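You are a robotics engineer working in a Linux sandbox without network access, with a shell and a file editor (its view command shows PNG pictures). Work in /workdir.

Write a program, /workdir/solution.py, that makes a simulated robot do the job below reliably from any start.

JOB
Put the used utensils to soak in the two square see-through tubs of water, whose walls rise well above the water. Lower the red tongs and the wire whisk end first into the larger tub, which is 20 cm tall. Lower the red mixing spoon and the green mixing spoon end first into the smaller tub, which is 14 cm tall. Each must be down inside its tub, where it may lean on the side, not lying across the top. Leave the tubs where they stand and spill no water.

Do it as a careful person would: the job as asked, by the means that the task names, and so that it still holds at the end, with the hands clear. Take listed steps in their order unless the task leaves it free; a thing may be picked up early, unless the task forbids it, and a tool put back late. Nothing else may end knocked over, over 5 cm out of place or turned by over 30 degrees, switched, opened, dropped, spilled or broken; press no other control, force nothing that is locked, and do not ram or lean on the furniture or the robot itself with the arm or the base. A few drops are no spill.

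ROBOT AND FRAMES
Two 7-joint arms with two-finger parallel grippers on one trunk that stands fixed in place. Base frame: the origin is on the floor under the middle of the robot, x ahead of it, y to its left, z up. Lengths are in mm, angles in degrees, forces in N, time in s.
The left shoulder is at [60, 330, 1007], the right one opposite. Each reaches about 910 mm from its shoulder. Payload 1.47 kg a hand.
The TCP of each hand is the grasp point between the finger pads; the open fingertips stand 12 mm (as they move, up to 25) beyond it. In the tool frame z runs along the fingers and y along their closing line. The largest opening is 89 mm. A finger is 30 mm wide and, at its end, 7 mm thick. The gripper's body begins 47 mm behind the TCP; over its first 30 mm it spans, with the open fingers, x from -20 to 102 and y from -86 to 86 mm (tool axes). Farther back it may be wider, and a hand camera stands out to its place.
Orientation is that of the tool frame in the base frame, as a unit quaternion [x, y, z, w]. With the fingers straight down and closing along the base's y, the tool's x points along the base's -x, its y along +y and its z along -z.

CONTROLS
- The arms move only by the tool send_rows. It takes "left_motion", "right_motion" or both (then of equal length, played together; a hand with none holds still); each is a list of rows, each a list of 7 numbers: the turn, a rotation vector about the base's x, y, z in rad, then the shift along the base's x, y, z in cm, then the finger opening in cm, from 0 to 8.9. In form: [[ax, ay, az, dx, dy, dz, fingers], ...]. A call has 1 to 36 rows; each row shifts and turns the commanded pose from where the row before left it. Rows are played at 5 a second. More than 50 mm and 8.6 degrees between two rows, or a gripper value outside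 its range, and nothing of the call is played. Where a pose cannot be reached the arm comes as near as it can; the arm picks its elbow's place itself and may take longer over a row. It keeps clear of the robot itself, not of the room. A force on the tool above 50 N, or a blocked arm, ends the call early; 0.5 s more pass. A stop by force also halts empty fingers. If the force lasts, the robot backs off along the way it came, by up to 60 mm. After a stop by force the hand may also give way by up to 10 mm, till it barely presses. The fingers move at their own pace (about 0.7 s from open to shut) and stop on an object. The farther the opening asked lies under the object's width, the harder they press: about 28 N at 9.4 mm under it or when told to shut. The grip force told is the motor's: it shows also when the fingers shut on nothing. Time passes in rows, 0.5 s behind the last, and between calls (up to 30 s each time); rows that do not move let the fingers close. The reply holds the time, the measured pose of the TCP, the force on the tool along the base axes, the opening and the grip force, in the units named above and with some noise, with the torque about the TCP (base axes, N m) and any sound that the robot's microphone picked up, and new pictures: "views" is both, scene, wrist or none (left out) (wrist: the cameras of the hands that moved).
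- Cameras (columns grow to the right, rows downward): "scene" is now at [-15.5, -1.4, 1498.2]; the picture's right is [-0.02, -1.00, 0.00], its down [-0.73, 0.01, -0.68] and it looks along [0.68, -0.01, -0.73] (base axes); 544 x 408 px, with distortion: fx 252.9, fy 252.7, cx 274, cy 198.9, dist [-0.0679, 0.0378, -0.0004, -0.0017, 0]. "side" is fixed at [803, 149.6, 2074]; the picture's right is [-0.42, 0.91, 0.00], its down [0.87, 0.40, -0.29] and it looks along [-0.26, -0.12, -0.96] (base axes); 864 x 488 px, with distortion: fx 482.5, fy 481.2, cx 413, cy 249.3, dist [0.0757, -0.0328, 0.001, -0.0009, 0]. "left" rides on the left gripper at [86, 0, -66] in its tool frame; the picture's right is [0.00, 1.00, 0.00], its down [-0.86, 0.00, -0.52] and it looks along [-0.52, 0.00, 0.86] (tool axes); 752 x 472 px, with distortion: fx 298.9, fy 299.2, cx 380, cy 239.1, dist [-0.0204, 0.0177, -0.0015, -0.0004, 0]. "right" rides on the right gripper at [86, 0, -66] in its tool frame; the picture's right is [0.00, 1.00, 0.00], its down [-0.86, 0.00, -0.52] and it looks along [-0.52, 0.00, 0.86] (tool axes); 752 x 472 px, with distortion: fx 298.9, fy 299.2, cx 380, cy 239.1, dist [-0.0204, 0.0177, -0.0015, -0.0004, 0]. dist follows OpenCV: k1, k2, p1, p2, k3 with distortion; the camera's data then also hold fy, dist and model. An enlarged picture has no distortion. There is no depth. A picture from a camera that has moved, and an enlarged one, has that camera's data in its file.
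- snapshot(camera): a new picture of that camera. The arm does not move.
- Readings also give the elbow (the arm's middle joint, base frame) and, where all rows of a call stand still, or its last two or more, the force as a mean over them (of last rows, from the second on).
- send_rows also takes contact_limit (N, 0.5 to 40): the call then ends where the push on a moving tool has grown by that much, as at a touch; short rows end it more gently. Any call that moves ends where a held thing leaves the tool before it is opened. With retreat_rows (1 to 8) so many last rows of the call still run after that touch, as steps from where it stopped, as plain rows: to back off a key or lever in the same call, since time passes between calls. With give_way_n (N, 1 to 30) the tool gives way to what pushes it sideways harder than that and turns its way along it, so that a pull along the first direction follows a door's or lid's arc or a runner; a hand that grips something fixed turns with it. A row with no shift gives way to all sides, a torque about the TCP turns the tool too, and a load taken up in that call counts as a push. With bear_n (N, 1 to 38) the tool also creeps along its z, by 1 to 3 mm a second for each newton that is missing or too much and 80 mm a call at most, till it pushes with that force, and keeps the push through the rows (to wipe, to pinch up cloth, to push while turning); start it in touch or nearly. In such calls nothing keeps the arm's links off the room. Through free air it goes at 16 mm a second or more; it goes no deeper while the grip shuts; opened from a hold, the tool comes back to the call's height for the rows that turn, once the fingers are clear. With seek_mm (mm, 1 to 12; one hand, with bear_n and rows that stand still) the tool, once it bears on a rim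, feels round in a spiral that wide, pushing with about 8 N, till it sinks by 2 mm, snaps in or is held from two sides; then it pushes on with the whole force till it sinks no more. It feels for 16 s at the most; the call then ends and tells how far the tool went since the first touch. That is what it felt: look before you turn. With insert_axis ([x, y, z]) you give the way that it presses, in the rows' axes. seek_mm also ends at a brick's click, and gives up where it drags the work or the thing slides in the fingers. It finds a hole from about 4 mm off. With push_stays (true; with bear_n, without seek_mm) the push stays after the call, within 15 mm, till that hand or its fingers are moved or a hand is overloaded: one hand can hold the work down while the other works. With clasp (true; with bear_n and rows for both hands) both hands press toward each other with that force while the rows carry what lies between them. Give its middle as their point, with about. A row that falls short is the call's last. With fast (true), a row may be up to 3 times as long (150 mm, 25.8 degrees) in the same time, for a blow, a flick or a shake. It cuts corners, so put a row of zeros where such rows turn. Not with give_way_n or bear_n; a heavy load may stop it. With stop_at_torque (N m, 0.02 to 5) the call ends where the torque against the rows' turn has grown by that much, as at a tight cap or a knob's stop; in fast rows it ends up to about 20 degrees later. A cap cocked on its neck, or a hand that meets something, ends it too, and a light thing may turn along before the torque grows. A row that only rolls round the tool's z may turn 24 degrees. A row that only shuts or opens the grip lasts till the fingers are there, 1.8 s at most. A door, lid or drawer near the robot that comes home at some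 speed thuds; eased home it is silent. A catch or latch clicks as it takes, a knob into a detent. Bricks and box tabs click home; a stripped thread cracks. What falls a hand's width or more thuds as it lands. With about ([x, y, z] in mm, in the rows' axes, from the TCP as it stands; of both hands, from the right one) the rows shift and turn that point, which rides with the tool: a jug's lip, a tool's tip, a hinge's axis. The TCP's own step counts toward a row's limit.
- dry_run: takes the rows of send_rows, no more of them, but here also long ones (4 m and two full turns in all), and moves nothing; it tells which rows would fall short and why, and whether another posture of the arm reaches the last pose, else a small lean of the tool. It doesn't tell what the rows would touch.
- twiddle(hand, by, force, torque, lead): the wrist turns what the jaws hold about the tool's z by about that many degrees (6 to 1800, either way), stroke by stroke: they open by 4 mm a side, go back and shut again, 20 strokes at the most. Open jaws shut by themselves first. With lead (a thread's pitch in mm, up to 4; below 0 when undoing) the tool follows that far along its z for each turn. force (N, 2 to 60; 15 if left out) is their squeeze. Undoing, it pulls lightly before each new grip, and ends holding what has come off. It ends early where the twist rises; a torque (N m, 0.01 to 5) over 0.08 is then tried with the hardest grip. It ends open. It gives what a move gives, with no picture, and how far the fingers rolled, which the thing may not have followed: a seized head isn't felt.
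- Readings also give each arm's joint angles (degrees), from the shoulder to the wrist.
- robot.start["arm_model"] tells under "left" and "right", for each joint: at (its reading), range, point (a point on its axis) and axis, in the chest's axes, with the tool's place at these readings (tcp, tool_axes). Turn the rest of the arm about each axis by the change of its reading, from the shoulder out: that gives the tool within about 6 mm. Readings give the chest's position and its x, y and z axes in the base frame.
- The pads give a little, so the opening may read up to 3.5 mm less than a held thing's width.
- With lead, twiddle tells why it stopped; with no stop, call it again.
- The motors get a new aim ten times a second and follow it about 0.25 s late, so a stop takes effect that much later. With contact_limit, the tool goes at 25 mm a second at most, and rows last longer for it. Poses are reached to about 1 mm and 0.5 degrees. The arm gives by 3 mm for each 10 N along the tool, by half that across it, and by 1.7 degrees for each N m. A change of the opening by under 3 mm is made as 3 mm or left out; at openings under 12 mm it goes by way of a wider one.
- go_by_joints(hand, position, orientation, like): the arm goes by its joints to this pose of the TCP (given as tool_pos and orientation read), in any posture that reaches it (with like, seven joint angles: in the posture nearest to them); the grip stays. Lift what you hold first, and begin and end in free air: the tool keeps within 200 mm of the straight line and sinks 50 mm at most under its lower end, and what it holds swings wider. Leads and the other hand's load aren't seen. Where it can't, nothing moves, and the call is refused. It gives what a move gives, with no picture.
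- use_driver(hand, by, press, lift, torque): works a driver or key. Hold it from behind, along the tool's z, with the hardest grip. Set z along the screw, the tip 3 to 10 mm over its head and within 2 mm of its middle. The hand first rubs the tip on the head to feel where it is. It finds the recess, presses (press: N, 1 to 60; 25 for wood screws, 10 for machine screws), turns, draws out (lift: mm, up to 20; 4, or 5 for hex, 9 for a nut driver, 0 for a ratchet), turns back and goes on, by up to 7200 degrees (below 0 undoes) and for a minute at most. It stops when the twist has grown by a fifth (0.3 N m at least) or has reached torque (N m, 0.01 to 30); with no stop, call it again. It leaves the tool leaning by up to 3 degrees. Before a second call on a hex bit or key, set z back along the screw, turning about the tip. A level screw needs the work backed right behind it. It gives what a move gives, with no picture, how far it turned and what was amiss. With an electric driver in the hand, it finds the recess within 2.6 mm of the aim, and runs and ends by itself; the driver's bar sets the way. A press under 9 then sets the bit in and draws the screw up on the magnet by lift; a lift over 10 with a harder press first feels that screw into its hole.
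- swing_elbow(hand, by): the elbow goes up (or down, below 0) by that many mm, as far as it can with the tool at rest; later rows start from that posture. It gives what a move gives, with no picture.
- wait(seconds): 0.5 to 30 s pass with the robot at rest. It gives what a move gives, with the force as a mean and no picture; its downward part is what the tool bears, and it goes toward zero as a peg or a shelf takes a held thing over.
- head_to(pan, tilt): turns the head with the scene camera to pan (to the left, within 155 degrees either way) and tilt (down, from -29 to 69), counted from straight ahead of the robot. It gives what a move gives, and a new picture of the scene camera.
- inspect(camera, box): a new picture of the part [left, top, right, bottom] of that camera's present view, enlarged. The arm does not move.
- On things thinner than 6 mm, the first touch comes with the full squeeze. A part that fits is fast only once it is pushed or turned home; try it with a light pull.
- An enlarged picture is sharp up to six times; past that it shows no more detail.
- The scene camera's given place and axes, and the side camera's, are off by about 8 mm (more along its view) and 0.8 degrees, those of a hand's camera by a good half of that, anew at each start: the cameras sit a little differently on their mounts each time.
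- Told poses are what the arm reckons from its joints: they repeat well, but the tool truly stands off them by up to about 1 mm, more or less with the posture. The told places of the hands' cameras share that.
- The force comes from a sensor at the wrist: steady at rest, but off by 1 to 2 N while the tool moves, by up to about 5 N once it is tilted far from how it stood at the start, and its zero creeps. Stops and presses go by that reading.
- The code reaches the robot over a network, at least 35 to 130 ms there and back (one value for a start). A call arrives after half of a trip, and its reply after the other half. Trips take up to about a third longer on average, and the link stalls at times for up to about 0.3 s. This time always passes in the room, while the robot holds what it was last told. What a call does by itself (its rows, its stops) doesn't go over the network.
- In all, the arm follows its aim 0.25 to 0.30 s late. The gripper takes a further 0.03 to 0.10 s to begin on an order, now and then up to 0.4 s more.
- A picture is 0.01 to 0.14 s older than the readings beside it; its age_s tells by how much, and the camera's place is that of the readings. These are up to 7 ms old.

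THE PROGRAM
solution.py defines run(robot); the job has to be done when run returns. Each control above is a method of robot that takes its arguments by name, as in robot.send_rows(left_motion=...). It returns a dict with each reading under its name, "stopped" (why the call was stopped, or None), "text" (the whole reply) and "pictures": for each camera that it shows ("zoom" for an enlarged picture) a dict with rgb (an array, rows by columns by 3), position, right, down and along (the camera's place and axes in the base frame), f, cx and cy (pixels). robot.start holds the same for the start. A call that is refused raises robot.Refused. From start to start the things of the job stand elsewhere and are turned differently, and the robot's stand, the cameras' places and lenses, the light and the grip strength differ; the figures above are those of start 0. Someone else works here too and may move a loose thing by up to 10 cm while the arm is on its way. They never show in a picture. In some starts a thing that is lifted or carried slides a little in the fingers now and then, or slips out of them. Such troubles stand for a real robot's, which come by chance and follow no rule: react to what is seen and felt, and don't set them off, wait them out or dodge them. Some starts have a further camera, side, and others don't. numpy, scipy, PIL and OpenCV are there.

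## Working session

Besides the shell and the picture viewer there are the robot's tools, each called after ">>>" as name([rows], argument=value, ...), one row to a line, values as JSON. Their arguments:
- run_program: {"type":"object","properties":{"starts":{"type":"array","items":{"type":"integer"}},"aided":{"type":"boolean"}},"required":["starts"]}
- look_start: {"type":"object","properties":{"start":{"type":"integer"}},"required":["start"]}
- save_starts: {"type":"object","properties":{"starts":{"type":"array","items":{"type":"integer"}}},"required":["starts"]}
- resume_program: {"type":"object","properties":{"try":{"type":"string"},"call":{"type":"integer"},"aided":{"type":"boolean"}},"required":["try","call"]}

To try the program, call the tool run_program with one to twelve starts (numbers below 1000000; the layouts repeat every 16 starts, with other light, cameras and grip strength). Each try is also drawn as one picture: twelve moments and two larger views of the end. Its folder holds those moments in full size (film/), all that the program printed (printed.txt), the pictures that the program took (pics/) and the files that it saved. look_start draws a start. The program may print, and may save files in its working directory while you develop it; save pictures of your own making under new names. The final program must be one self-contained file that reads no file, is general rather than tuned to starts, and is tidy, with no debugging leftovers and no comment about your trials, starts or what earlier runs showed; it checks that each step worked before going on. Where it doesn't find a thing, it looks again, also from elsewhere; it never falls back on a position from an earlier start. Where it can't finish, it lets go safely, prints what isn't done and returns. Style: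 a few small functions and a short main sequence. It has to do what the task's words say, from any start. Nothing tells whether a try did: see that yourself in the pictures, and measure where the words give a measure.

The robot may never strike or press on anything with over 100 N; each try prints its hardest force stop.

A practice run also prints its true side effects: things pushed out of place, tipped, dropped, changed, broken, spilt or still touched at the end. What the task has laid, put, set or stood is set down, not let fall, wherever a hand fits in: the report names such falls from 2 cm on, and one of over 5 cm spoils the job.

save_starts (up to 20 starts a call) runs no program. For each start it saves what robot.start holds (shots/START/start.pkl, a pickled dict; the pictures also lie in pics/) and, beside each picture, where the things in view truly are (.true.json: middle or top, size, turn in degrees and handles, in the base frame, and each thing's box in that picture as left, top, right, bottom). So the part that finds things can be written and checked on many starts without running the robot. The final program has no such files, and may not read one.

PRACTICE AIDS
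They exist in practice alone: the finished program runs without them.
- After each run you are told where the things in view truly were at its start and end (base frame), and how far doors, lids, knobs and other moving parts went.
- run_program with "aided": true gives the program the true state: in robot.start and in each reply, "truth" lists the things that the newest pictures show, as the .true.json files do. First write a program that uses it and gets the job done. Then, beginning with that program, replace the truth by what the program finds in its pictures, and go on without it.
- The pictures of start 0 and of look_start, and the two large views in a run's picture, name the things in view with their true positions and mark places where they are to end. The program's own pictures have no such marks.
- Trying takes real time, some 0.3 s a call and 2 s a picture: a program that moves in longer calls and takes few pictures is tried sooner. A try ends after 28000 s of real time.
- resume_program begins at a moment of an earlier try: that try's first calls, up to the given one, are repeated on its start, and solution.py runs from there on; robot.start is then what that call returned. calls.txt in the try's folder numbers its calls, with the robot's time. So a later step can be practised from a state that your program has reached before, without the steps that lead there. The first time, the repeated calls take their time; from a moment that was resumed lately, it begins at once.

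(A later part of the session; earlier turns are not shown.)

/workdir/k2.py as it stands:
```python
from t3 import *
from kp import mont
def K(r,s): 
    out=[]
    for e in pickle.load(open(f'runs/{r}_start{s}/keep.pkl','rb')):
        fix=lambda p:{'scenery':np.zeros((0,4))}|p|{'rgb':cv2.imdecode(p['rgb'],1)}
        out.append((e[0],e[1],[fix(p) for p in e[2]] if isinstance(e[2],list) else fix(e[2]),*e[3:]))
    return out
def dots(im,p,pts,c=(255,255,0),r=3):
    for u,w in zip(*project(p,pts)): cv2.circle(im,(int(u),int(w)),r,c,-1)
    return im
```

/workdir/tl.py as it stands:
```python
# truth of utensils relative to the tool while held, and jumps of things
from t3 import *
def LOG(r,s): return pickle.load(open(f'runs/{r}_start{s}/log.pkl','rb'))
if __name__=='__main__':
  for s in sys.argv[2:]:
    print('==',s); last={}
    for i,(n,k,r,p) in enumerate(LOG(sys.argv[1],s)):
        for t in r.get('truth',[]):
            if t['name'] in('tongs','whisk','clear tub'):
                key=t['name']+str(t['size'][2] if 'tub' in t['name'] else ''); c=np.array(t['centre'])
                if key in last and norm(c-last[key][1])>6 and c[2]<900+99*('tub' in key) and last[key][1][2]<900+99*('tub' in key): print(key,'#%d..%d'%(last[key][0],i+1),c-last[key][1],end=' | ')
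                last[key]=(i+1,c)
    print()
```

```bash
cd /workdir && cat src/b_vis.py src/c_arm.py
```

```text
# ---------------------------------------------------------------- seeing

CELL = 4
AREA = np.stack(np.meshgrid(np.arange(200, 1150, CELL), np.arange(-800, 1000, CELL), 0, indexing="ij"), -1)[:, :, 0]


def project(picture, points):
    """Pixel coordinates of points in the base frame."""
    seen = (points - picture["position"]) @ np.array([picture[k] for k in ("right", "down", "along")]).T
    x, y = np.moveaxis((seen[..., :2] / seen[..., 2:].clip(1)).clip(-3, 3), -1, 0)
    k1, k2, p1, p2, _ = picture.get("dist", np.zeros(5))
    r2 = x * x + y * y
    radial = 1 + k1 * r2 + k2 * r2 * r2
    u = x * radial + 2 * p1 * x * y + p2 * (r2 + 2 * x * x)
    v = y * radial + 2 * p2 * x * y + p1 * (r2 + 2 * y * y)
    return u * picture["f"] + picture["cx"], v * picture.get("fy", picture["f"]) + picture["cy"]


def pixels_per_mm(picture, points):
    return picture["f"] / ((points - picture["position"]) @ picture["along"]).clip(20)


def sample(image, picture, points):
    """An image's values where a picture shows the points; 0 outside it."""
    u, v = (c.reshape(-1, c.shape[-1]).astype(np.float32) for c in project(picture, points))
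    return cv2.remap(image, u, v, cv2.INTER_LINEAR).reshape(points.shape[:-1])


def blur(image, sigma):
    return cv2.GaussianBlur(image, (0, 0), sigma)


def spread(image, size):
    return cv2.dilate(image, cv2.getStructuringElement(cv2.MORPH_ELLIPSE, (size, size)))


def ramp(value, low, high):
    return np.clip((value - low) / (high - low), 0, 1)


def over_usual(image):
    """An image less its usual value, taken from its middle."""
    rows, cols = image.shape
    return image - np.median(image[rows // 6:rows * 3 // 5, cols // 4:cols * 3 // 4])


def tints(picture):
    """How much redder, greener and bluer than usual each pixel is."""
    r, g, b = np.moveaxis(np.log(blur(picture["rgb"].astype(np.float32), 0.7) + 8), -1, 0)
    return np.array([over_usual(tint) for tint in (r - np.maximum(g, b), g - np.maximum(r, b), (g + b) / 2 - r)])


def shades(picture):
    return np.log(picture["rgb"].mean(2, np.float32) + 15)


def wires(image, plain):
    """Where the plain parts of an image are dense with fine lines, from 0 to 1."""
    fine = over_usual(blur(np.abs(blur(image, 0.7) - blur(image, 2)), 1))
    return -spread(-spread(ramp(fine, 0.01, 0.035) * plain, 11), 13)


def uncovered(picture, balls):
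    """An image that is 0 where a picture shows these balls, and 1 elsewhere."""
    image, centres = np.ones(picture["rgb"].shape[:2], np.float32), balls[:, :3]
    for u, v, radius in zip(*project(picture, centres), balls[:, 3] * pixels_per_mm(picture, centres)):
        cv2.circle(image, (round(u), round(v)), round(radius), 0, -1)
    return image


def cues(picture):
    """Maps up to 1 of what the fingers leave in view, and of what looks red, green, like wire and like water."""
    if "cues" not in picture:
        seen = uncovered(picture, picture["fingers"] + (0, 0, 0, 6))
        red, green, blue = tints(picture)
        red, green = ramp(red, 0.45, 0.9), ramp(green, 0.25, 0.55)
        plain = seen * (1 - spread(np.maximum(red, green), 7))
        glare = spread(ramp(picture["rgb"].max(2).astype(np.float32), 225, 245), 7)
        picture["cues"] = {"seen": seen, "red": red * seen, "green": green * seen,
                           "wire": wires(shades(picture), plain * uncovered(picture, picture["scenery"])),
                           "water": (blur(blue, 1) / 0.07).clip(-1, 1) * plain * (1 - glare)}
    return picture["cues"]


def layers(pictures, cue, points):
    return np.array([sample(cues(picture)[cue], picture, points) for picture in pictures])


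def overlay(pictures, cue, points):
    """A cue at points, averaged over the pictures that show them."""
    return layers(pictures, cue, points).sum(0) / layers(pictures, "seen", points).sum(0).clip(1)


def table_height(pictures):
    """The height of the table, from where the pictures agree on the coloured things that lie on it."""
    def agreement(height):
        views = sum(layers(pictures, cue, AREA + (0, 0, height + 11)) for cue in ("red", "green"))
        return (views.sum(0) ** 2).sum() / ((views ** 2).sum() + 1)

    rough = max(range(650, 1050, 12), key=agreement)
    return max(range(rough - 12, rough + 13), key=agreement)


@cache
def template(name, band):
    """Points on and around a thing, with weights that average to 1 on it and count against it around it."""
    xy = columns(*grid(np.arange(-119, 340, 2), np.arange(-119, 120, 2)))
    if name in TUBS:
        gap, height = square_distance(xy, TUBS[name].water, 26), np.full(len(xy), TUBS[name].level)
    else:
        balls = balls_of(name, step=3)
        gaps = norm(xy[:, None] - balls[:, :2]) - balls[:, 3]
        gap, height = gaps.min(1), balls[gaps.argmin(1), 2]
    margin, band, against = (4, 20, 2) if name == "whisk" else (1, band, 1)
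    inside, around = (gap < 0) & (gap > -20), (gap > margin) & (gap < margin + band)
    weights = inside / inside.sum() - against * around / around.sum()
    return np.c_[xy, height][weights != 0], weights[weights != 0]


def footprint(name, frame):
    points, weights = template(name, 8)
    return carry(frame, points[weights > 0])[:, :2]


def search(name, view, allowed):
    """The best (x, y, yaw) for a thing in a map of the area, with its middle in the allowed cells."""
    points, weights = template(name, 26 if name in TUBS else 14)
    middle, reach = np.r_[points[:, :2].mean(0), 0], 208 // CELL
    best = (-np.inf,)
    for yaw in range(0, 90 if name in TUBS else 360, 4):
        cells = np.rint(carry(turn("z", yaw), points - middle)[:, :2] / CELL).astype(int) + reach
        kernel = np.zeros((2 * reach + 1,) * 2, np.float32)
        np.add.at(kernel, tuple(cells.T), weights)
        scores = cv2.filter2D(view, -1, kernel, borderType=cv2.BORDER_CONSTANT) - 2 * ~allowed
        origin = AREA.reshape(-1, 3)[scores.argmax()] - carry(turn("z", yaw), middle[None])[0]
        best = max(best, (scores.max(), *origin[:2], yaw))
    return best[1:]


def polish(score, steps):
    """The values near zero where the score is highest, and that score."""
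    simplex = np.vstack([np.zeros(len(steps)), np.diag(steps)])
    fit = minimize(lambda values: -score(values), simplex[0], method="Nelder-Mead",
                   options={"initial_simplex": simplex, "xatol": 0.1, "fatol": 1e-4})
    return fit.x, -fit.fun


def cue_of(name):
    return "water" if name in TUBS else UTENSILS[name].cue


def refine(name, pictures, start):
    """The best pose for a thing near a pose, how well it matches, and how much of it is in view, up to 1."""
    points, weights = template(name, 8)

    def frame(values):
        return start @ shift(*values[:2]) @ turn("z", values[2])

    values, score = polish(lambda v: overlay(pictures, cue_of(name), carry(frame(v), points)) @ weights, [4, 4, 2])
    shown = overlay(pictures, "seen", carry(frame(values), points)) @ weights.clip(0)
    return frame(values), score / max(shown, 0.3), shown


def locate(name, pictures, world, allowed):
    """As refine, for a thing anywhere in the allowed cells; other known things are left out of account."""
    level = AREA + (0, 0, world.table + (TUBS[name].level if name in TUBS else head_of(name)[2, 3]))
    free = world.room(columns(*np.moveaxis(level, -1, 0), 0), [*guises(name), "clutter", "left", "right"]) > 10
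    x, y, yaw = search(name, overlay(pictures, cue_of(name), level) * (free | (name in TUBS)), allowed)
    return refine(name, pictures, shift(x, y, world.table) @ turn("z", yaw))


def recognise(name, pictures, world, allowed):
    """As locate, for a thing that may lie in any way; the name for that way comes first."""
    return max(((guise, *locate(guise, pictures, world, allowed)) for guise in guises(name)), key=lambda seen: seen[2])


def camera_of(picture):
    return pose(picture["position"], columns(picture["right"], picture["down"], picture["along"]))


def taken_from(picture, camera):
    return picture | dict(zip(("right", "down", "along", "position"), camera[:3].T))


def remounted(picture, error):
    """A picture whose camera's place is corrected by a pose."""
    return taken_from(picture, camera_of(picture) @ error)


def calibrate(pictures, world):
    """The errors of the hands' cameras, and the table's height, with which the pictures agree best."""
    sightings = {name: [] for name in world.poses}
    for name, picture in product(world.poses, pictures):
        frame, score, shown = refine(name, [picture], world.poses[name])
        if score > 0.4 and shown > 0.97:
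            marks = carry(frame, spine(name, np.array([50, 220]))[:, :3, 3])
            sightings[name].append((picture, carry(np.linalg.inv(camera_of(picture)), marks), marks[:, 2:]))

    def errors(values):
        return dict(zip(("left", "right"), (pose(2.5 * v[:3]) @ spin(0.005 * v[3:]) for v in values[1:].reshape(2, 6))))

    def misses(values):
        out, mounts = [values], errors(values)
        for seen in filter(None, sightings.values()):
            marks = []
            for picture, rays, heights in seen:
                camera = camera_of(picture) @ mounts[picture["side"]]
                rays = rays @ camera[:3, :3].T
                marks.append(camera[:3, 3] + rays * (heights + 40 * values[0] - camera[2, 3]) / rays[:, 2:])
            out.append((marks - np.mean(marks, 0)).ravel() / 2.5)
        return np.concatenate(out)

    values = least_squares(misses, np.zeros(13), loss="soft_l1").x
    return errors(values), world.table + 40 * values[0]


def near(place, radius):
    """The cells of the area within a radius of a place."""
    return norm(AREA[..., :2] - place[:2]) < radius


def well_seen(pictures, world):
    """The cells of the area that two pictures or more show, and that are not far out of reach."""
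    return (layers(pictures, "seen", AREA + (0, 0, world.table)).sum(0) > 1.5) & (AREA[..., 0] < 950)


def clutter(pictures, world):
    """Balls that cover whatever else stands on the table: places over it where the pictures all show edges."""
    def solid(height):
        points = AREA + (0, 0, world.table + height)
        return (overlay(pictures, "wire", points) > 0.75) & (layers(pictures, "seen", points).sum(0) > 0.5)

    def balls(height):
        return columns(AREA[..., 0], AREA[..., 1], world.table + height, 6)

    front = min(frame[0, 3] for frame in world.poses.values())
    outline = (spread(-spread(-solid(45).astype(np.float32), 4), 4) > 0) & (world.room(balls(20)) > 22)
    outline &= (AREA[..., 0] > front) | (np.abs(AREA[..., 1]) > 700)
    return np.vstack([balls(height)[::2, ::2][(outline & solid(height))[::2, ::2]] for height in range(10, 80, 15)])


def halved(picture):
    rgb = cv2.resize(picture["rgb"], None, fx=0.5, fy=0.5, interpolation=cv2.INTER_AREA)
    return picture | {"rgb": rgb} | {key: picture[key] / 2 for key in ("f", "fy", "cx", "cy")}


def change(picture, before):
    """A picture whose cues show only what is new since an earlier picture of the same view."""
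    now, then = tints(picture), tints(before).clip(0)
    plain = 1 - spread(ramp(np.maximum(now, then)[0], 0.45, 0.9), 7)
    return picture | {"cues": {"red": ramp(now[0] - then[0], 0.15, 0.45), "green": ramp(now[1] - then[1], 0.1, 0.3),
                               "wire": wires(shades(picture) - shades(before), plain)}}


def matches(name, picture, strings, counted=1):
    """How well a picture shows a utensil along each string of balls, allowing for its camera's error."""
    centres, radii = strings[..., :3], strings[..., 3:].clip(6)
    image = blur(cues(picture)[cue_of(name)], 3 * pixels_per_mm(picture, centres.mean((0, 1))))
    side = unit(np.cross(centres.mean(1) - picture["position"], centres[:, -1] - centres[:, 0]))[:, None]

    def match(error):
        inside, outside = (sum(sample(image, picture, centres + side * (error + way * reach)) for way in (-1, 1))
                           for reach in (radii / 2, radii + 12))
        return (((inside - outside) / 2 - 0.15) * counted).mean(1) - (error / 90) ** 2

    return np.max([match(error) for error in range(-32, 33, 4)], 0)


def likeness(picture, before, points):
    """How alike the edges are where two pictures of the same view show the points, from -1 to 1."""
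    edges = [sample(np.tanh((blur(grey, 1.5) - blur(grey, 4)) / 0.03), picture, points)
             for grey in (shades(picture), shades(before))]
    return edges[0] @ edges[1] / (norm(edges[0]) * norm(edges[1]) + 1e-6)


# ---------------------------------------------------------------- the robot's shape and the room

JOINT_LOW = np.radians([-110, -65, -75, 30, -160, -50, -170])
JOINT_HIGH = np.radians([110, 95, 75, 152, 160, 142, 170])
PARKED = np.radians([-56, 6, 0, 90, 80, 127, -104])
CAMERA = shift(86, 0, -66) @ turn("y", -31.2) @ turn("z", 90)
OPEN = 89
FINGER_BALLS = 12


def fingertips(opening):
    """The outer corners of the fingertips in the tool frame; they swing forward as they close."""
    beyond = np.sqrt(55 ** 2 - (opening / 2 - 9) ** 2) - 30
    return np.stack([columns(x, side * (opening / 2 + 7), beyond) for x in (-15, 15) for side in (-1, 1)], -2)


def hand_balls(opening):
    """Balls that cover the hand in its tool frame, those of the fingers first."""
    tip, half = fingertips(opening)[..., 0, 2], opening / 2
    fingers = [(x, side * (half + r - 2), tip - back, r)
               for side in (-1, 1) for x in (-9, 9) for back, r in ((6, 6), (22, 8), (42, 10))]
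    knuckles = [(0, side * y, z, 20) for side in (-1, 1)
                for y, z in ((half + 18, tip - 64), (38 + 0.33 * opening, -72), (48, -92))]
    body = [(0, y, z, r) for y in (-18, 18) for z, r in ((-70, 24), (-95, 38), (-130, 42))]
    camera = [(86, y, -66, 22) for y in (-12, 12)] + [(70, 0, -95, 16), (52, 0, -120, 16)]
    balls = fingers + knuckles + body + camera + [(0, 0, -175, 52)]
    return np.stack(np.broadcast_arrays(*[columns(*ball) for ball in balls]), -2)


class Kinematics:
    """Forward and inverse kinematics of one arm, for many postures at once."""

    def __init__(self, start, side):
        model = start["arm_model"][side]
        chest = pose(start["chest position"], np.transpose(start["chest axes"]))
        self.zero = np.radians(model["at"])
        self.axes = unit(np.array(model["axis"]) @ chest[:3, :3].T)
        self.points = carry(chest, np.array(model["point"]))
        tool_axes = Rotation.from_matrix(np.transpose(model["tool_axes"])).as_matrix()
        self.tool = chest @ pose(model["tcp"], tool_axes)

    def bearing(self, places):
        """The directions from the shoulder to places, in radians about the vertical."""
        away = places - self.points[0]
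        return np.arctan2(away[..., 1], away[..., 0])

    def forward(self, joints):
        """Tool poses, and a point on each joint's axis and its direction."""
        frame, points, axes = np.tile(np.eye(4), (len(joints), 1, 1)), [], []
        for point, axis, angle in zip(self.points, self.axes, (joints - self.zero).T):
            points.append(frame[:, :3, :3] @ point + frame[:, :3, 3])
            axes.append(frame[:, :3, :3] @ axis)
            swing = Rotation.from_rotvec(angle[:, None] * axis).as_matrix()
            frame = frame @ pose(point - swing @ point, swing)
        return frame @ self.tool, np.stack(points, 1), np.stack(axes, 1)

    def nearer(self, joints, goals, ease):
        """One step of the joints toward tool poses, eased away from their ends; and the miss before it."""
        tool, points, axes = self.forward(joints)
        miss = np.c_[(goals - tool)[:, :3, 3] / 300, twist(tool, goals)][..., None]
        jacobian = np.dstack([np.cross(axes, tool[:, None, :3, 3] - points) / 300, axes]).swapaxes(1, 2)
        away = -ease * (0.25 * off_middle(joints) ** 9 + 0.05 * joints * np.eye(7)[2])[..., None]
        square = jacobian @ jacobian.swapaxes(1, 2) + 1e-3 * np.eye(6)
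        step = (jacobian.swapaxes(1, 2) @ np.linalg.solve(square, miss - jacobian @ away) + away)[..., 0]
        return joints + step / (np.abs(step).max(1, keepdims=True) / 0.4).clip(1), norm(miss[..., 0])

    def inverse(self, goals, joints=None):
        """Postures for tool poses, near the given ones or else easy ones, and whether they reach."""
        if joints is None:
            joints = np.tile(np.radians([0, 5, 0, 80, 0, 70, 0]), (len(goals), 1))
            joints[:, 0] = self.bearing(goals[:, :3, 3] - 150 * goals[:, :3, 2]) * self.axes[0, 2]
            for count in range(34):
                joints, _ = self.nearer(joints, goals, ease=1)
                roll = (joints[:, 6] + np.pi) % (2 * np.pi) - np.pi
                joints = joints.clip(JOINT_LOW, JOINT_HIGH)
                joints[:, 6] = roll if count < 20 else joints[:, 6]
        for _ in range(7):
            joints, miss = self.nearer(joints, goals, ease=0)
            joints = joints.clip(JOINT_LOW, JOINT_HIGH)
        return joints, miss < 0.004

    def links(self, joints):
        """Tool poses, and balls that cover the upper arm, the forearm and the wrist."""
        tool, points, axes = self.forward(joints)
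        shoulder, elbow, wrist = points[:, 1], points[:, 3], points[:, 4]
        heel = wrist + axes[:, 4] * ((elbow - wrist) * axes[:, 4]).sum(1, keepdims=True)
        centres = [(shoulder + elbow) / 2, elbow, *np.linspace(heel, wrist, 6),
                   tool[:, :3, 3] - 225 * tool[:, :3, 2]]
        radii = np.broadcast_to(np.c_[[90, 100, 90, 80, 65, 62, 65, 72, 55]], (len(joints), 9, 1))
        return tool, np.dstack([np.stack(centres, 1), radii])


def off_middle(joints):
    """How far joints are from the middle of their range, from -1 to 1."""
    return (2 * joints - JOINT_HIGH - JOINT_LOW) / (JOINT_HIGH - JOINT_LOW)


class World:
    """What is known of the table and the things on it."""

    def __init__(self):
        self.table, self.table_doubt, self.margin, self.poses = 970, 30, 4, {}
        self.borne, self.doubted, self.clutter = [], set(), np.zeros((0, 4))
        self.solids = {"mast": chain((-20, 0, 750, 80), (-20, 0, 1560, 90), step=60)}

    def set_table(self, height):
        self.poses = {name: shift(z=height - self.table) @ frame for name, frame in self.poses.items()}
        self.table = height

    def note(self, name, frame):
        self.poses = {other: self.poses[other] for other in self.poses if other not in guises(name)} | {name: frame}

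    def found(self, name, frame):
        """Note a thing that rests on the table; the table reaches at least as far as such things."""
        self.note(name, frame)
        feet = columns(*grid((-55, 55), (-55, 55), (0,))) if name in TUBS else columns([50, 210], 0, 0)
        self.borne.extend(carry(frame, feet)[:, :2])

    def overhang(self, frames):
        """How far a utensil at these poses lies beyond the part of the table that is known."""
        edges, feet = ConvexHull(self.borne).equations, carry(frames, columns([70, 200], 0, 0))
        return (feet[..., :2] @ edges[:, :2].T + edges[:, 2]).max((-2, -1))

    def scenery(self):
        """Balls that fill the tubs and cover the clutter."""
        x, y, z = grid(np.linspace(-1, 1, 5), np.linspace(-1, 1, 5), np.linspace(0, 1, 8))
        balls = [self.clutter]
        for name in TUBS.keys() & self.poses.keys():
            tub = TUBS[name]
            half = tub.foot + z * (tub.rim - tub.foot) - 25
            balls.append(placed(self.poses[name], columns(x * half, y * half, z * tub.height, 25)))
        return np.vstack(balls)

    def room(self, balls, but=()):
        """The free room around each ball, with some things left out; the table does not count."""
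        loose = {name: placed(frame, balls_of(name)) for name, frame in self.poses.items() if name in UTENSILS}
        loose["clutter"] = self.clutter
        solids = {name: solid + (0, 0, 0, self.margin) for name, solid in loose.items()} | self.solids
        others = np.vstack([solid for name, solid in solids.items() if name not in but])
        reach, nearest = cKDTree(others[:, :3]).query(balls[..., :3], k=2)
        room = (reach - others[nearest, 3]).min(-1)
        for name in TUBS.keys() & self.poses.keys():
            tub, local = TUBS[name], carry(np.linalg.inv(self.poses[name]), balls[..., :3])
            half = np.interp(local[..., 2], (0, tub.height), (tub.foot, tub.rim))
            wall = square_distance(local[..., :2], half - 2)
            room = np.minimum(room, np.hypot(wall, (local[..., 2] - tub.height).clip(0)) - 2)
        return room - balls[..., 3]

    def hand_room(self, tools, opening, but):
        """The least free room around the hand at each tool pose; the fingers may touch the table."""
        balls = placed(tools, hand_balls(opening))
        return np.minimum(self.room(balls, but).min(-1), bottom(balls[..., FINGER_BALLS:, :]) - self.table)
```

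```bash
cd /workdir && cat x5.py harness.py aid.py s.sh t3.py ed.py; ls runs | tail -20
```

```text
import time as _t, traceback as _tb
RESUMED={}
KEEP=[]; LY=None; LAST={}
def _err(name,F):
    if LY is None or 'tipped' in name: return str(middle_of(name,F)[:2])
    D=np.linalg.inv(tpose(LY,name))@F; a=np.degrees(np.arctan2(D[1,0],D[0,0]))
    if name in TUBS: a=(a+45)%90-45
    return 'err %.0f %.0f %.0f'%(*(middle_of(name,F)-middle_of(name,tpose(LY,name)))[:2],a)
def _wrap(n,after):
    f=globals()[n]
    def g(*a,**k):
        r=f(*a,**k); after(r,*a,**k); return r
    globals()[n]=g
def _slim(p):
    return {k:(cv2.imencode('.jpg',v,[1,95])[1] if k=='rgb' else v) for k,v in p.items() if k not in('cues','scenery')}
def _truth(): return SPY.log[-1][2].get('truth')
def _loc(r,name,P,w,al):
    say('LOCATE',name,len(P),'score %.2f shown %.2f'%r[1:],_err(name,r[0]))
_wrap('locate',_loc)
_wrap('still_there',lambda r,a,t: r or say('LOST',t))
_wrap('survey',lambda P,a: KEEP.append(('survey','',[_slim(p) for p in P])))
_to=Arm.touch
def _touch(s,P,f):
    r=_to(s,P,f)
    if f==2: say('DOWN %+.0f'%(s.at[2,3]-P[0][2,3]+30),'' if r else 'free')
    return r
Arm.touch=_touch
_wrap('calibrate',lambda r,P,w: say('CALIB',w.table,'%.1f'%r[1]))
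def _desc(G):
    z=G[:3,2]; c=G[:3,3]+z*20
    return 's%.0f t%.0f r%.0f %s'%(c[0],np.degrees(np.arcsin(z[0])),np.degrees(np.arctan2(z[1],-z[2])),'back' if G[0,0]<0 else 'front')
_wrap('choose_plan',lambda p,*a,**k: say('PLAN',p.name,p.arm.side,p.act.replace('soak','tub'),'%.1f'%p.cost,_desc(p.hold)))
_wrap('pinch',lambda r,p: say('PICKED',p.name,'w',p.arm.width,'table %.1f'%p.arm.world.table))
_wrap('likeness',lambda r,*a: r<.6 and say('LIKE %.2f'%r))
_wrap('plan_lowering',lambda F,p,h,s: say('LOWERING',p.name,'lean %.0f'%np.degrees(np.arccos(-F[2,0])),'turn %.0f'%np.degrees(norm(twist(p.arm.at,F@h))),'tool',(F@h)[:3,3],len(s)))
_cl=sees_handle
def sees_handle(arm,name):
    sn=arm.snapshot; box=[]
    def snap(): box.append(sn()); return box[0]
    arm.snapshot=snap; r=_cl(arm,name); del arm.snapshot
    KEEP.append(('lying',name,_slim(box[0]),arm.world.poses[name],arm.at,_truth())); return r
_wp=Watch.pictures
def _pictures(s):
    P=_wp(s); LAST['P']=P; return P
Watch.pictures=_pictures
_m=matches
def matches(*a):
    r=_m(*a); LAST.setdefault('S',[]).append(r); return r
_wh=Watch.hold
def _hold(s,p):
    LAST['S']=[]; h=None
    try:
        h=_wh(s,p); D=np.linalg.inv(p.hold)@h
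        say('HOLD',p.name,'swing %.0f slide %.0f'%(np.degrees(np.arctan2(D[0,2],D[2,2])),(p.hold@shift(z=18)-h@shift(z=18))[0,3]),'S',np.max(LAST['S'],1)*100,'w',p.arm.width); return h
    finally: KEEP.append(('hold',p.name,[_slim(x) for x in LAST['P']+s.before],p.arm.at,p.hold,h,s.world.poses[s.tub],_truth()))
Watch.hold=_hold
_ws=Watch.sees_it_soaking
def _soaking(s):
    LAST['S']=[]; r=_ws(s); S=np.array(LAST['S']); say('SOAKING',s.name,r,S[:,S.sum(0).argmax()]*100)
    KEEP.append(('soak',s.name,[_slim(x) for x in LAST['P']+s.before],s.world.poses.get(s.name),s.world.poses[s.tub],r,_truth())); return r
Watch.sees_it_soaking=_soaking
_print=print
def print(*a,**k):
    if k: return _print(*a,**k)
    say('PRINT',*a)
    if 'seen' in str(a) or 'soaking' in str(a): _print(*a)
_run=run
def run(robot):
    global LY; t0=_t.time()
    np.set_printoptions(suppress=True,precision=0,linewidth=200); robot=Spy(robot)
    if 'left' not in robot.start.get('pictures',{}):
        robot.start['pictures']={c:robot.snapshot(camera=c)['pictures'][c] for c in ('left','right')}
        JOB.update(RESUMED)
    elif 'truth' in robot.start: LY=which(robot.start)
    try: _run(robot)
    except Exception:
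        say(_tb.format_exc()); _print('CRASH',_tb.format_exc()[-300:])
    say('CPU %.0f wall %.0f'%(_t.process_time(),_t.time()-t0)); robot.save(); _pk.dump(KEEP,open('keep.pkl','wb'))
import pickle as _pk, json as _js
DEBUG={}
class Spy:
    def __init__(s,robot):
        s._r=robot; s.start=robot.start; s.Refused=robot.Refused; s.log=[]; s.f=open('dbg.txt','w'); global SPY; SPY=s
    def __getattr__(s,n):
        def f(**k):
            try: rep=getattr(s._r,n)(**k)
            except s._r.Refused as e:
                s.say('REFUSED',n,str(e)[:300]); raise
            r={a:b for a,b in rep.items() if a!='pictures'}; s.log.append((n,k,r,list(rep.get('pictures',{}))))
            h=k.get('hand') or ('left' if 'left_motion' in k else 'right' if 'right_motion' in k else None)
            t=f'#{len(s.log)} {n} '
            if h and h+'_tool_pos' in rep:
                t+=f"{h} t={rep['time']} p={rep[h+'_tool_pos']} F={rep[h+'_force']} T={rep[h+'_wrist_torque']} w={rep[h+'_gripper_width']}/{rep[h+'_finger_force']} q={np.round(rep[h+'_joint angles']).astype(int).tolist()}"
                if 'like' in k: t+=f" dq={np.abs(np.array(k['like'])-rep[h+'_joint angles']).max():.0f}"
            else: t+=str({a:b for a,b in k.items()})[:100]
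            if rep.get('stopped'): t+=' STOP '+str(rep['stopped'])
            for a in rep:
                if 'sound' in a or 'heard' in a: t+=f' {a}={rep[a]}'
            s.say(t); return rep
        return f
    def say(s,*a): print(*a,file=s.f,flush=True)
    def save(s): _pk.dump(s.log,open('log.pkl','wb'))
def say(*a): SPY.say('   ',*a)
def tpose(l,name):
    k=name.split()[0]; x,y,a=l[k]; M=shift(x,y,860)@turn('z',a)
    if name in TUBS: return M
    if name=='tongs': return M@shift(-147,-13,0)
    return M@shift(-UTENSILS[name].length/2)
def which(start):
    best=(1e9,)
    for k,l in LAY.items():
        P=np.array([v[:2] for v in l.values()]); e=0
        for t in start['truth']:
            if t['name'] in('tongs','whisk','mixing spoon'): e+=np.linalg.norm(P-t['centre'][:2],axis=1).min()
        best=min(best,(e,k))
    return LAY[best[1]]
CEN={'tongs':(147,0,15),'whisk':(146,0,28),'red spoon':(130,0,9),'green spoon':(130,0,9)}
def centre_of(name,F): return carry(F,np.array([CEN[name]],float))[0]
def tfind(rep,name,near):
    c=[t for t in rep.get('truth',[]) if t['name']==('mixing spoon' if 'spoon' in name else 'clear tub' if 'tub' in name else name)]
    if name in TUBS: c=[t for t in c if t['size'][2]==TUBS[name].height]
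    return min(c,key=lambda t:np.linalg.norm(t['centre']-near)) if c else None
#!/bin/bash
# summary of a run: s.sh 012 [starts]
r=$1; shift; for d in $( [ $# = 0 ] && ls -d runs/${r}_start* || for s in "$@"; do echo runs/${r}_start$s; done ); do echo -n "${d#*start}: "; grep -v '^#' $d/dbg.txt | grep -vE 'LOCATE|PICKED|LIKE|CALIB|All four' | cut -c5-100 | sed -E 's/ spoon//; s/PLAN (..)[a-z]* (.)[a-z]* tub ([0-9.]+).*/| \1\/\2 \3/;  s/PLAN (..)[a-z]* (.)[a-z]* slide ([0-9.]+).*/| \1\/\2 slide \3/; s/PLAN tipped tongs (.)[a-z]* ([a-z]+) ([0-9.]+).*/| TIPPED\/\1 \2 \3/; s/PLAN (..)[a-z]* (.)[a-z]* nudge ([0-9.]+).*/| \1\/\2 NUDGE \3/; s/HOLD [a-z ]+ swing (\S+) slide (\S+).*/H\1,\2/; s/,-?0$//; s/LOWERING.*/L/; s/DOWN /D/; s/SOAKING [a-z]+ (.)[a-z]+ .*/\1/; s/PRINT the .* row ([0-9]+).*held thing.*/SLIP\1/; s/PRINT the handle.*/MOVED/; s/PRINT/!!/; s/CPU.*wall/|/' | tr '\n' ' ' | tr -s ' '; echo; done
import json,pickle,time,sys,glob
exec(''.join(open(f).read() for f in sorted(glob.glob('src/*.py'))))
np.set_printoptions(suppress=True,precision=0,linewidth=200)
LAY=json.load(open('layouts.json')); exec(open('aid.py').read())
st=pickle.load(open('shots/0/start.pkl','rb'))
for h in('left','right'): st[h+'_joint angles']=np.degrees(PARKED)
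class R: start=st
def describe(G):
    z=G[:3,2]; c=G[:3,3]+z*20
    return 's%3.0f t%3.0f r%3.0f %s'%(c[0],np.degrees(np.arcsin(z[0])),np.degrees(np.arctan2(z[1],-z[2])),'back ' if G[0,0]<0 else 'front')
def setup(s):
    l=LAY[str(s)]; w=World(); w.table=860; w.poses={n:tpose(l,n) for n in [*sum(JOB.values(),()),*TUBS]}; [w.found(n,F) for n,F in list(w.poses.items())]
    return w,[Arm(R,h,w) for h in('left','right')]
if __name__=='__main__':
  for s in map(int,sys.argv[1:]):
    w,arms=setup(s)
    for i,name in enumerate(sum(JOB.values(),())):
        t0=time.time(); A=arms[i//2:i//2+1]; p=best_plan(plan_soak,A,name); out=f'{s:2d} {name[:5]} %.1f'%p.cost
        if p.cost>3:
            q=best_plan(plan_slide,A,name); out+=' slide %.1f'%q.cost
            if q.cost<p.cost-.5:
                D=np.linalg.inv(w.poses[name])@q.path[-1]
                out+=' [%s lift %.0f d %.0f yaw %.0f]'%(describe(q.hold),q.path[0][2,3]-860,norm(((w.poses[name]-q.path[-1])@shift(140))[:3,3]),np.degrees(np.arctan2(D[1,0],D[0,0])))
                w.poses[name]=q.path[-1]; p=best_plan(plan_soak,A,name)
        if not np.isfinite(p.cost): print(out,'NONE'); w.poses.pop(name); continue
        F=shift(z=-TUBS[UTENSILS[name].tub].height-OVER_RIM)@p.path[-1]; T=F@p.hold
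        print(out+' | %.1f %s l%2.0f p%2.0f %.0fs'%(p.cost,describe(p.hold),np.degrees(np.arccos(-F[2,0])),np.degrees(np.arcsin(-T[2,2])),time.time()-t0),flush=True)
        w.poses[name]=F
def sub(f,a,b):
    f='src/'+f+'.py' if '.' not in f else f
    s=open(f).read(); assert s.count(a)==1,(f,s.count(a),a); open(f,'w').write(s.replace(a,b))
def cut(f,a,b,new):
    f='src/'+f+'.py' if '.' not in f else f
    s=open(f).read(); i=s.index(a); j=s.index(b,i) if b else len(s); open(f,'w').write(s[:i]+new+s[j:])
022_start131
023_start131
024_start132
024_start134
024_start135
024_start137
024_start139
024_start142
025_start144
025_start145
025_start147
025_start149
025_start150
025_start152
025_start154
025_start156
025_start157
025_start159
025_start160
025_start163
```

```bash
cd /workdir && ./s.sh 025; ls runs/025_start160 runs/025_start160/film; cat layouts.json | head -c 3000; cat t53.py
```

```text
144: | to/l 0.7 H-0 D+7 T | wh/l slide 2.3 | wh/l 2.0 H-6 L H-6 D-2 T | re/r 0.6 H4 L H2 D-4 T | gr/r 1.3 H-2 D-1 T | 1155 
145: | to/l slide 1.5 !! the fingers missed the tongs | to/l slide 1.8 | to/l 2.2 H0 D+7 T | wh/l slide 1.7 | wh/l 1.7 H0 D-6 T | re/r 2.2 H-0 D-1 T | gr/r 0.5 H2 D-2 T | 1556 
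147: | to/l slide 2.1 | to/l 2.2 H-0 D+12 T | wh/l 1.5 H2 D+5 T | re/r 0.7 H2 D+3 T | gr/r 1.6 H-2 D-4 T | 1247 
149: | wh/l 2.3 H-6 L H-4 D-5 T | to/l slide 2.4 | to/l 2.9 H-0 D+3 T | re/l 0.7 H-2 D-2 T | gr/r 1.7 H-0 D-1 T | 1246 
150: | to/r 1.3 H0 D+7 T | wh/l slide 2.1 | wh/l 1.7 H2 D-3 T | re/r 0.7 H-4 D-0 T | gr/r 0.4 H-0 D-1 T | 1129 
152: | to/l 2.3 H4 L H4,5 D+3 T | wh/l slide 2.0 !! the fingers missed the whisk | wh/l slide 2.6 | wh/l 2.3 H0,5 D+3 T | re/r 0.5 H8 L H8 D-4 T | gr/r 0.5 H-2 D-4 T | 1293 
154: | to/l slide 1.0 | to/l 1.9 H-0 D-2 T | wh/l 1.9 H2 D+23 H2 L H2 D+124 H2 L H2 D-1 T | re/r 1.8 H0 D+2 T | gr/r 1.4 H-0 D+1 T | 1304 
156: | to/l 2.8 H-0 D+8 T | wh/l slide 2.6 | wh/l 2.6 H-4 L H-6 D+87 H-8 !! there is no way down into the tub T | wh/l 2.6 H-2 D-2 T | re/r 0.4 H-0 D-4 T | gr/r 1.2 H-0 D-0 T | 1424 
157: | to/l 1.7 H-0 D+10 T | wh/l slide 2.0 | wh/l 1.8 H-4 L H-6 D+54 H-6 L H-6 D+13 T | re/r 0.3 H-0 D-1 T | gr/r slide 1.1 | gr/r 0.3 SLIP6 F | gr/r 0.3 H-4 L H-4 D+0 T | 1333 
159: | to/l 1.4 H0 D+5 T | wh/l 2.3 H-2 D+2 T | re/r 0.2 H0 D-3 T | gr/r 0.6 H-4 L H-4 D-6 T | 1058 
160: | to/l 0.7 H-10 L H-8 D+13 T | wh/l slide 2.6 | wh/l 2.0 H-2 D-0 T | re/r 0.6 H4 D-8 T | gr/r 1.2 SLIP15 F !! no green to be seen on the table !! Not seen in their tubs: green | 1260 
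163: | to/l slide 1.3 | to/l 1.5 H-0 D+8 T | wh/l 1.8 SLIP28 F | wh/l slide 3.3 | wh/l 2.7 SLIP11 F | wh/l 2.8 SLIP15 F | wh/l slide 2.1 | wh/l 1.7 H4 L H4 D-1 T | re/r 0.5 H4 D-3 T | gr/r 0.9 H-0 D+40 H-8 L H-8 D+2 T | 1836 
runs/025_start160:
calls.txt
dbg.txt
film
film.png
keep.pkl
log.pkl
pics
printed.txt
solution.py

runs/025_start160/film:
00_0s.png
01_20s.png
02_44s.png
03_75s.png
04_100s.png
05_135s.png
06_161s.png
07_217s.png
08_277s.png
09_350s.png
10_413s.png
11_484s.png
{"0": {"green": [506.0, -435.0, 12.0], "red": [614.0, -317.0, 6.0], "tongs": [579.0, 345.0, -99.0], "whisk": [818.0, 303.0, -97.0], "large": [516.0, 52.0, -9.0], "small": [836.0, -152.0, -167.0]}, "1": {"green": [599.0, -388.0, -23.0], "red": [671.0, -236.0, -2.0], "tongs": [581.0, 178.0, 109.0], "whisk": [599.0, 552.0, -120.0], "small": [535.0, -98.0, -21.0], "large": [780.0, 71.0, -127.0]}, "2": {"green": [538.0, -318.0, -12.0], "red": [564.0, -190.0, 174.0], "tongs": [590.0, 319.0, -174.0], "whisk": [654.0, 539.0, -172.0], "large": [429.0, 148.0, 179.0], "small": [651.0, 42.0, -24.0]}, "3": {"green": [635.0, -425.0, -150.0], "red": [610.0, -290.0, 0.0], "tongs": [811.0, 196.0, 1.0], "whisk": [666.0, 436.0, -74.0], "small": [863.0, -199.0, 61.0], "large": [538.0, 62.0, 79.0]}, "4": {"green": [707.0, -387.0, 29.0], "red": [466.0, -191.0, -111.0], "tongs": [610.0, 260.0, 13.0], "whisk": [693.0, 517.0, 13.0], "large": [546.0, 90.0, -104.0], "small": [678.0, -121.0, 103.0]}, "5": {"green": [728.0, -321.0, 92.0], "red": [508.0, -246.0, 0.0], "tongs": [671.0, 261.0, 177.0], "whisk": [607.0, 464.0, -81.0], "large": [654.0, 131.0, 179.0], "small": [582.0, -102.0, 110.0]}, "6": {"green": [578.0, -434.0, 168.0], "red": [560.0, -290.0, 0.0], "tongs": [493.0, 119.0, 80.0], "whisk": [806.0, 364.0, 88.0],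 "large": [650.0, 56.0, -79.0], "small": [802.0, -230.0, -158.0]}, "7": {"green": [782.0, -385.0, 13.0], "red": [561.0, -275.0, 1.0], "tongs": [662.0, 232.0, -176.0], "whisk": [715.0, 404.0, 20.0], "large": [496.0, 91.0, 3.0], "small": [611.0, -100.0, 179.0]}, "8": {"green": [664.0, -320.0, -163.0], "red": [668.0, -215.0, -4.0], "tongs": [663.0, 343.0, -6.0], "whisk": [687.0, 481.0, -161.0], "large": [636.0, 149.0, 94.0], "small": [633.0, -49.0, -80.0]}, "9": {"green": [592.0, -453.0, 18.0], "red": [736.0, -248.0, 91.0], "tongs": [595.0, 225.0, 0.0], "whisk": [712.0, 333.0, -10.0], "large": [596.0, 83.0, 163.0], "small": [565.0, -156.0, -98.0]}, "10": {"green": [533.0, -474.0, -3.0], "red": [512.0, -344.0, 174.0], "tongs": [652.0, 233.0, 3.0], "whisk": [653.0, 533.0, 36.0], "large": [478.0, 78.0, -82.0], "small": [577.0, -198.0, 69.0]}, "11": {"green": [455.0, -361.0, 160.0], "red": [514.0, -221.0, -3.0], "tongs": [652.0, 264.0, 5.0], "whisk": [592.0, 477.0, 84.0], "large": [511.0, 106.0, 14.0], "small": [580.0, -100.0, -90.0]}, "12": {"green": [690.0, -386.0, 24.0], "red": [589.0, -253.0, -171.0], "tongs": [645.0, 274.0, 0.0], "whisk": [645.0, 400.0, -156.0], "large": [761.0, 107.0, -9.0], "small": [848.0, -124.0, 22.0]}, "13": {"green": [762.0, -303.0, 177.0], "red": [532.0, -80.0, 85.0], "tongs": [587.0, 309.0, -172.0], "whisk": [550.0, 645.0, -98.0], "large": [704.0, 151.0, -88.0], "small": [668.0, -40.0, -85.0]}, "14": {"green": [674.0, -262.0, 177.0], "red": [560.0, -190.0, 0.0], "tongs": [535.0, 355.0, 5.0], "whisk": [555.0, 607.0, -68.0], "small": [601.0, -33.0, 90.0], "large": [607.0, 177.0, 150.0]}, "15": {"green": [639.0, -388.0, 28.0], "red": [62from k2 import *
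from tl import LOG
import re,os
rows=[]
for d in sorted(glob.glob('runs/0[12][0-9]_start*')):
    r,s=d[5:8],int(d[14:])
    if int(r)<12 or not os.path.exists(d+'/log.pkl'): continue
    txt=open(d+'/dbg.txt').read()
    if 'held thing' not in txt and 'held t' not in txt: continue
    L=LOG(r,s); plan=None
    for l in txt.split('\n'):
        m=re.search(r'PLAN (.*) (left|right) (\w+) \S+ s(\d+) t(\S+) r(\S+) (\w+)',l)
        if m: plan=m
        m=re.match(r'#(\d+) send_rows (\w+).*STOP.*held t',l)
        if m and plan:
            i=int(m[1])-1; rep=L[i][2]; h=m[2]; name=plan[1]
            T=pose(rep[h+'_tool_pos'],Rotation.from_quat(rep[h+'_orientation']).as_matrix())
            H=grasps(name,[float(plan[4])],[float(plan[5])],[float(plan[6])/UTENSILS[name].roll])[0]
            H=[x for x in H if (x[0,0]<0)==(plan[7]=='back')][0]; F=T@np.linalg.inv(H)
            head=(F@head_of(name))[:3,3]; com=(F@spine(name,UTENSILS[name].balance))[:3,3]
            key='mixing spoon' if 'spoon' in name else name.split()[-1]; end=None
            for x in L[i+3:]:
                c=[t for t in x[2].get('truth') or [] if t['name']==key and 'centre' in t]
                if 'spoon' in name and len(c)<2 and not(len(c)==1 and c[0]['centre'][2]<100): continue
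                if 'spoon' in name: c=[min(c,key=lambda t:t['centre'][2]+norm(t['centre'][:2]-com[:2])*.1)]
                if c: end=np.array(c[0]['centre']); break
            rows.append((key,head[2]-860,'%s %s %-11s %s head z %3.0f at %s lean %2.0f -> %s moved %s'%(r,s,name,plan[3],head[2]-860,head[:2],np.degrees(np.arccos(-F[2,0])),end,end is not None and '%.0f'%norm(end[:2]-com[:2]))))
for x in sorted(rows): print(x[2])
```

View /workdir/start0/pics/000_side.png

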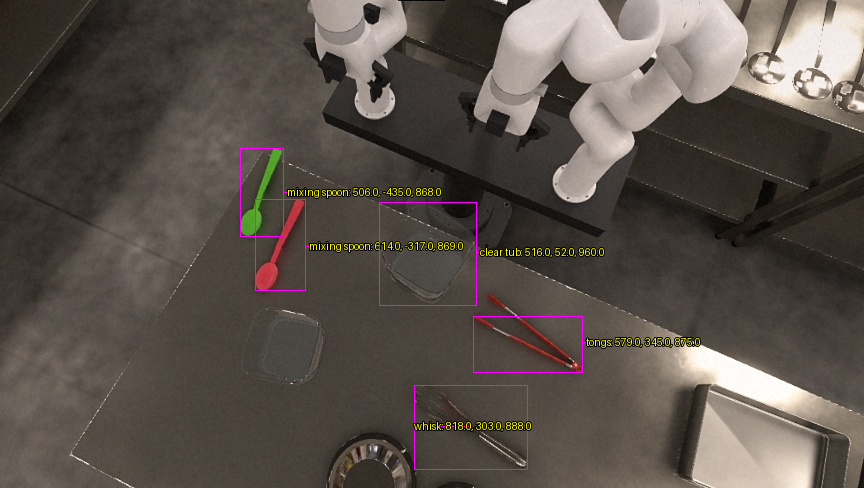

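```bash
cd /workdir && timeout 550 python3 t53.py; cat runs/025_start163/printed.txt; tail -5 runs/025_start163/calls.txt
```

```text
024 142 red spoon   slide head z  23 at [ 675. -192.] lean 90 -> [ 565. -188.  869.] moved 5
024 132 red spoon   slide head z  24 at [ 524. -318.] lean 90 -> [ 490. -206.  869.] moved 8
012 82 red spoon   tub head z  31 at [ 455. -179.] lean 82 -> [ 565. -191.  869.] moved 6
025 157 green spoon tub head z  31 at [ 796. -112.] lean 86 -> [ 767. -213.  869.] moved 10
013 88 red spoon   tub head z  32 at [ 773. -222.] lean 89 -> [ 664. -216.  869.] moved 5
013 88 red spoon   tub head z  34 at [ 772. -218.] lean 81 -> [ 664. -259.  869.] moved 7
014 104 red spoon   tub head z  34 at [ 779. -219.] lean 71 -> [ 664. -319.  869.] moved 51
024 142 red spoon   tub head z  37 at [ 669. -183.] lean 49 -> [ 664. -259.  869.] moved 69
013 88 red spoon   tub head z  87 at [ 777. -221.] lean 90 -> [ 664. -217.  869.] moved 5
020 130 green spoon slide head z  90 at [ 748. -274.] lean 90 -> [ 838. -238.  868.] moved 16
012 82 green spoon tub head z 203 at [ 624. -268.] lean 12 -> [ 754. -147.  869.] moved 157
019 111 green spoon tub head z 204 at [ 739. -310.] lean 15 -> [  922. -1482.     8.] moved 1162
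020 130 green spoon tub head z 205 at [ 651. -140.] lean 12 -> [ 856. -229.  868.] moved 204
012 82 green spoon tub head z 235 at [ 641. -339.] lean 66 -> [ 564. -245.  869.] moved 40
025 160 green spoon tub head z 253 at [ 674. -330.] lean 17 -> [1036. -784.    8.] moved 576
013 97 red spoon   tub head z 304 at [ 755. -228.] lean 20 -> [871. -45. 869.] moved 183
017 101 tipped tongs slide head z 120 at [691. 368.] lean 90 -> [793. 471. 875.] moved 68
014 101 tongs       tub head z 145 at [648. 322.] lean 16 -> [727. 513. 897.] moved 184
020 122 tipped tongs tub head z 180 at [694. 183.] lean 16 -> [662. 351. 880.] moved 191
020 122 tongs       tub head z 243 at [705. 253.] lean 24 -> [715. 199. 875.] moved 93
020 122 tongs       tub head z 269 at [667. 125.] lean 10 -> [675. -18. 868.] moved 152
020 126 whisk       tub head z  28 at [598. 496.] lean 67 -> [570. 621. 888.] moved 59
025 163 whisk       tub head z  31 at [700. 287.] lean 58 -> [710. 419. 888.] moved 68
020 131 whisk       tub head z  33 at [700. 321.] lean 63 -> [693. 451. 888.] moved 64
020 131 whisk       tub head z  33 at [882. 276.] lean 69 -> [842. 401. 884.] moved 62
024 132 whisk       tub head z  33 at [837. 481.] lean 59 -> [734. 383. 888.] moved 79
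021 128 whisk       tub head z  33 at [787. 117.] lean 55 -> [797. 249. 888.] moved 71
013 88 whisk       tub head z  33 at [782. 286.] lean 79 -> [733. 396. 888.] moved 48
020 131 whisk       tub head z  33 at [892. 290.] lean 33 -> [934. 450. 884.] moved 127
014 101 whisk       tub head z  34 at [629. 340.] lean 66 -> [623. 478. 888.] moved 69
024 142 whisk       tub head z  34 at [580. 457.] lean 52 -> [661. 584. 884.] moved 91
014 98 whisk       tub head z  35 at [579. 324.] lean 51 -> [718. 390. 888.] moved 98
014 103 whisk       tub head z  35 at [830. 442.] lean 61 -> [772. 315. 888.] moved 75
020 122 whisk       tub head z  37 at [754. 609.] lean 56 -> [732. 469. 888.] moved 79
014 104 whisk       tub head z  37 at [757. 264.] lean 24 -> [852. 412. 884.] moved 144
020 131 whisk       tub head z  37 at [766. 243.] lean 35 -> [831. 388. 884.] moved 117
013 89 whisk       tub head z  38 at [836. 307.] lean 33 -> [771. 180. 884.] moved 105
025 163 whisk       tub head z  38 at [703. 318.] lean  7 -> [867. 425. 888.] moved 182
024 137 whisk       tub head z  40 at [812. 257.] lean 34 -> [876. 405. 884.] moved 123
024 132 whisk       slide head z 110 at [806. 542.] lean 90 -> [712. 468. 884.] moved 59
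025 163 whisk       tub head z 169 at [702. 296.] lean  9 -> [761. 486. 878.] moved 204
023 131 whisk       tub head z 210 at [854. 159.] lean 10 -> [689.  71. 884.] moved 193
012 82 whisk       tub head z 211 at [599. 536.] lean  9 -> [443. 640. 873.] moved 180
020 131 whisk       tub head z 313 at [691. 304.] lean 15 -> [871. 451. 884.] moved 237
All four utensils are soaking.
416 815.0 s go_by_joints
417 816.6 s go_by_joints
418 818.5 s go_by_joints
419 818.6 s inspect
420 818.8 s inspect
```

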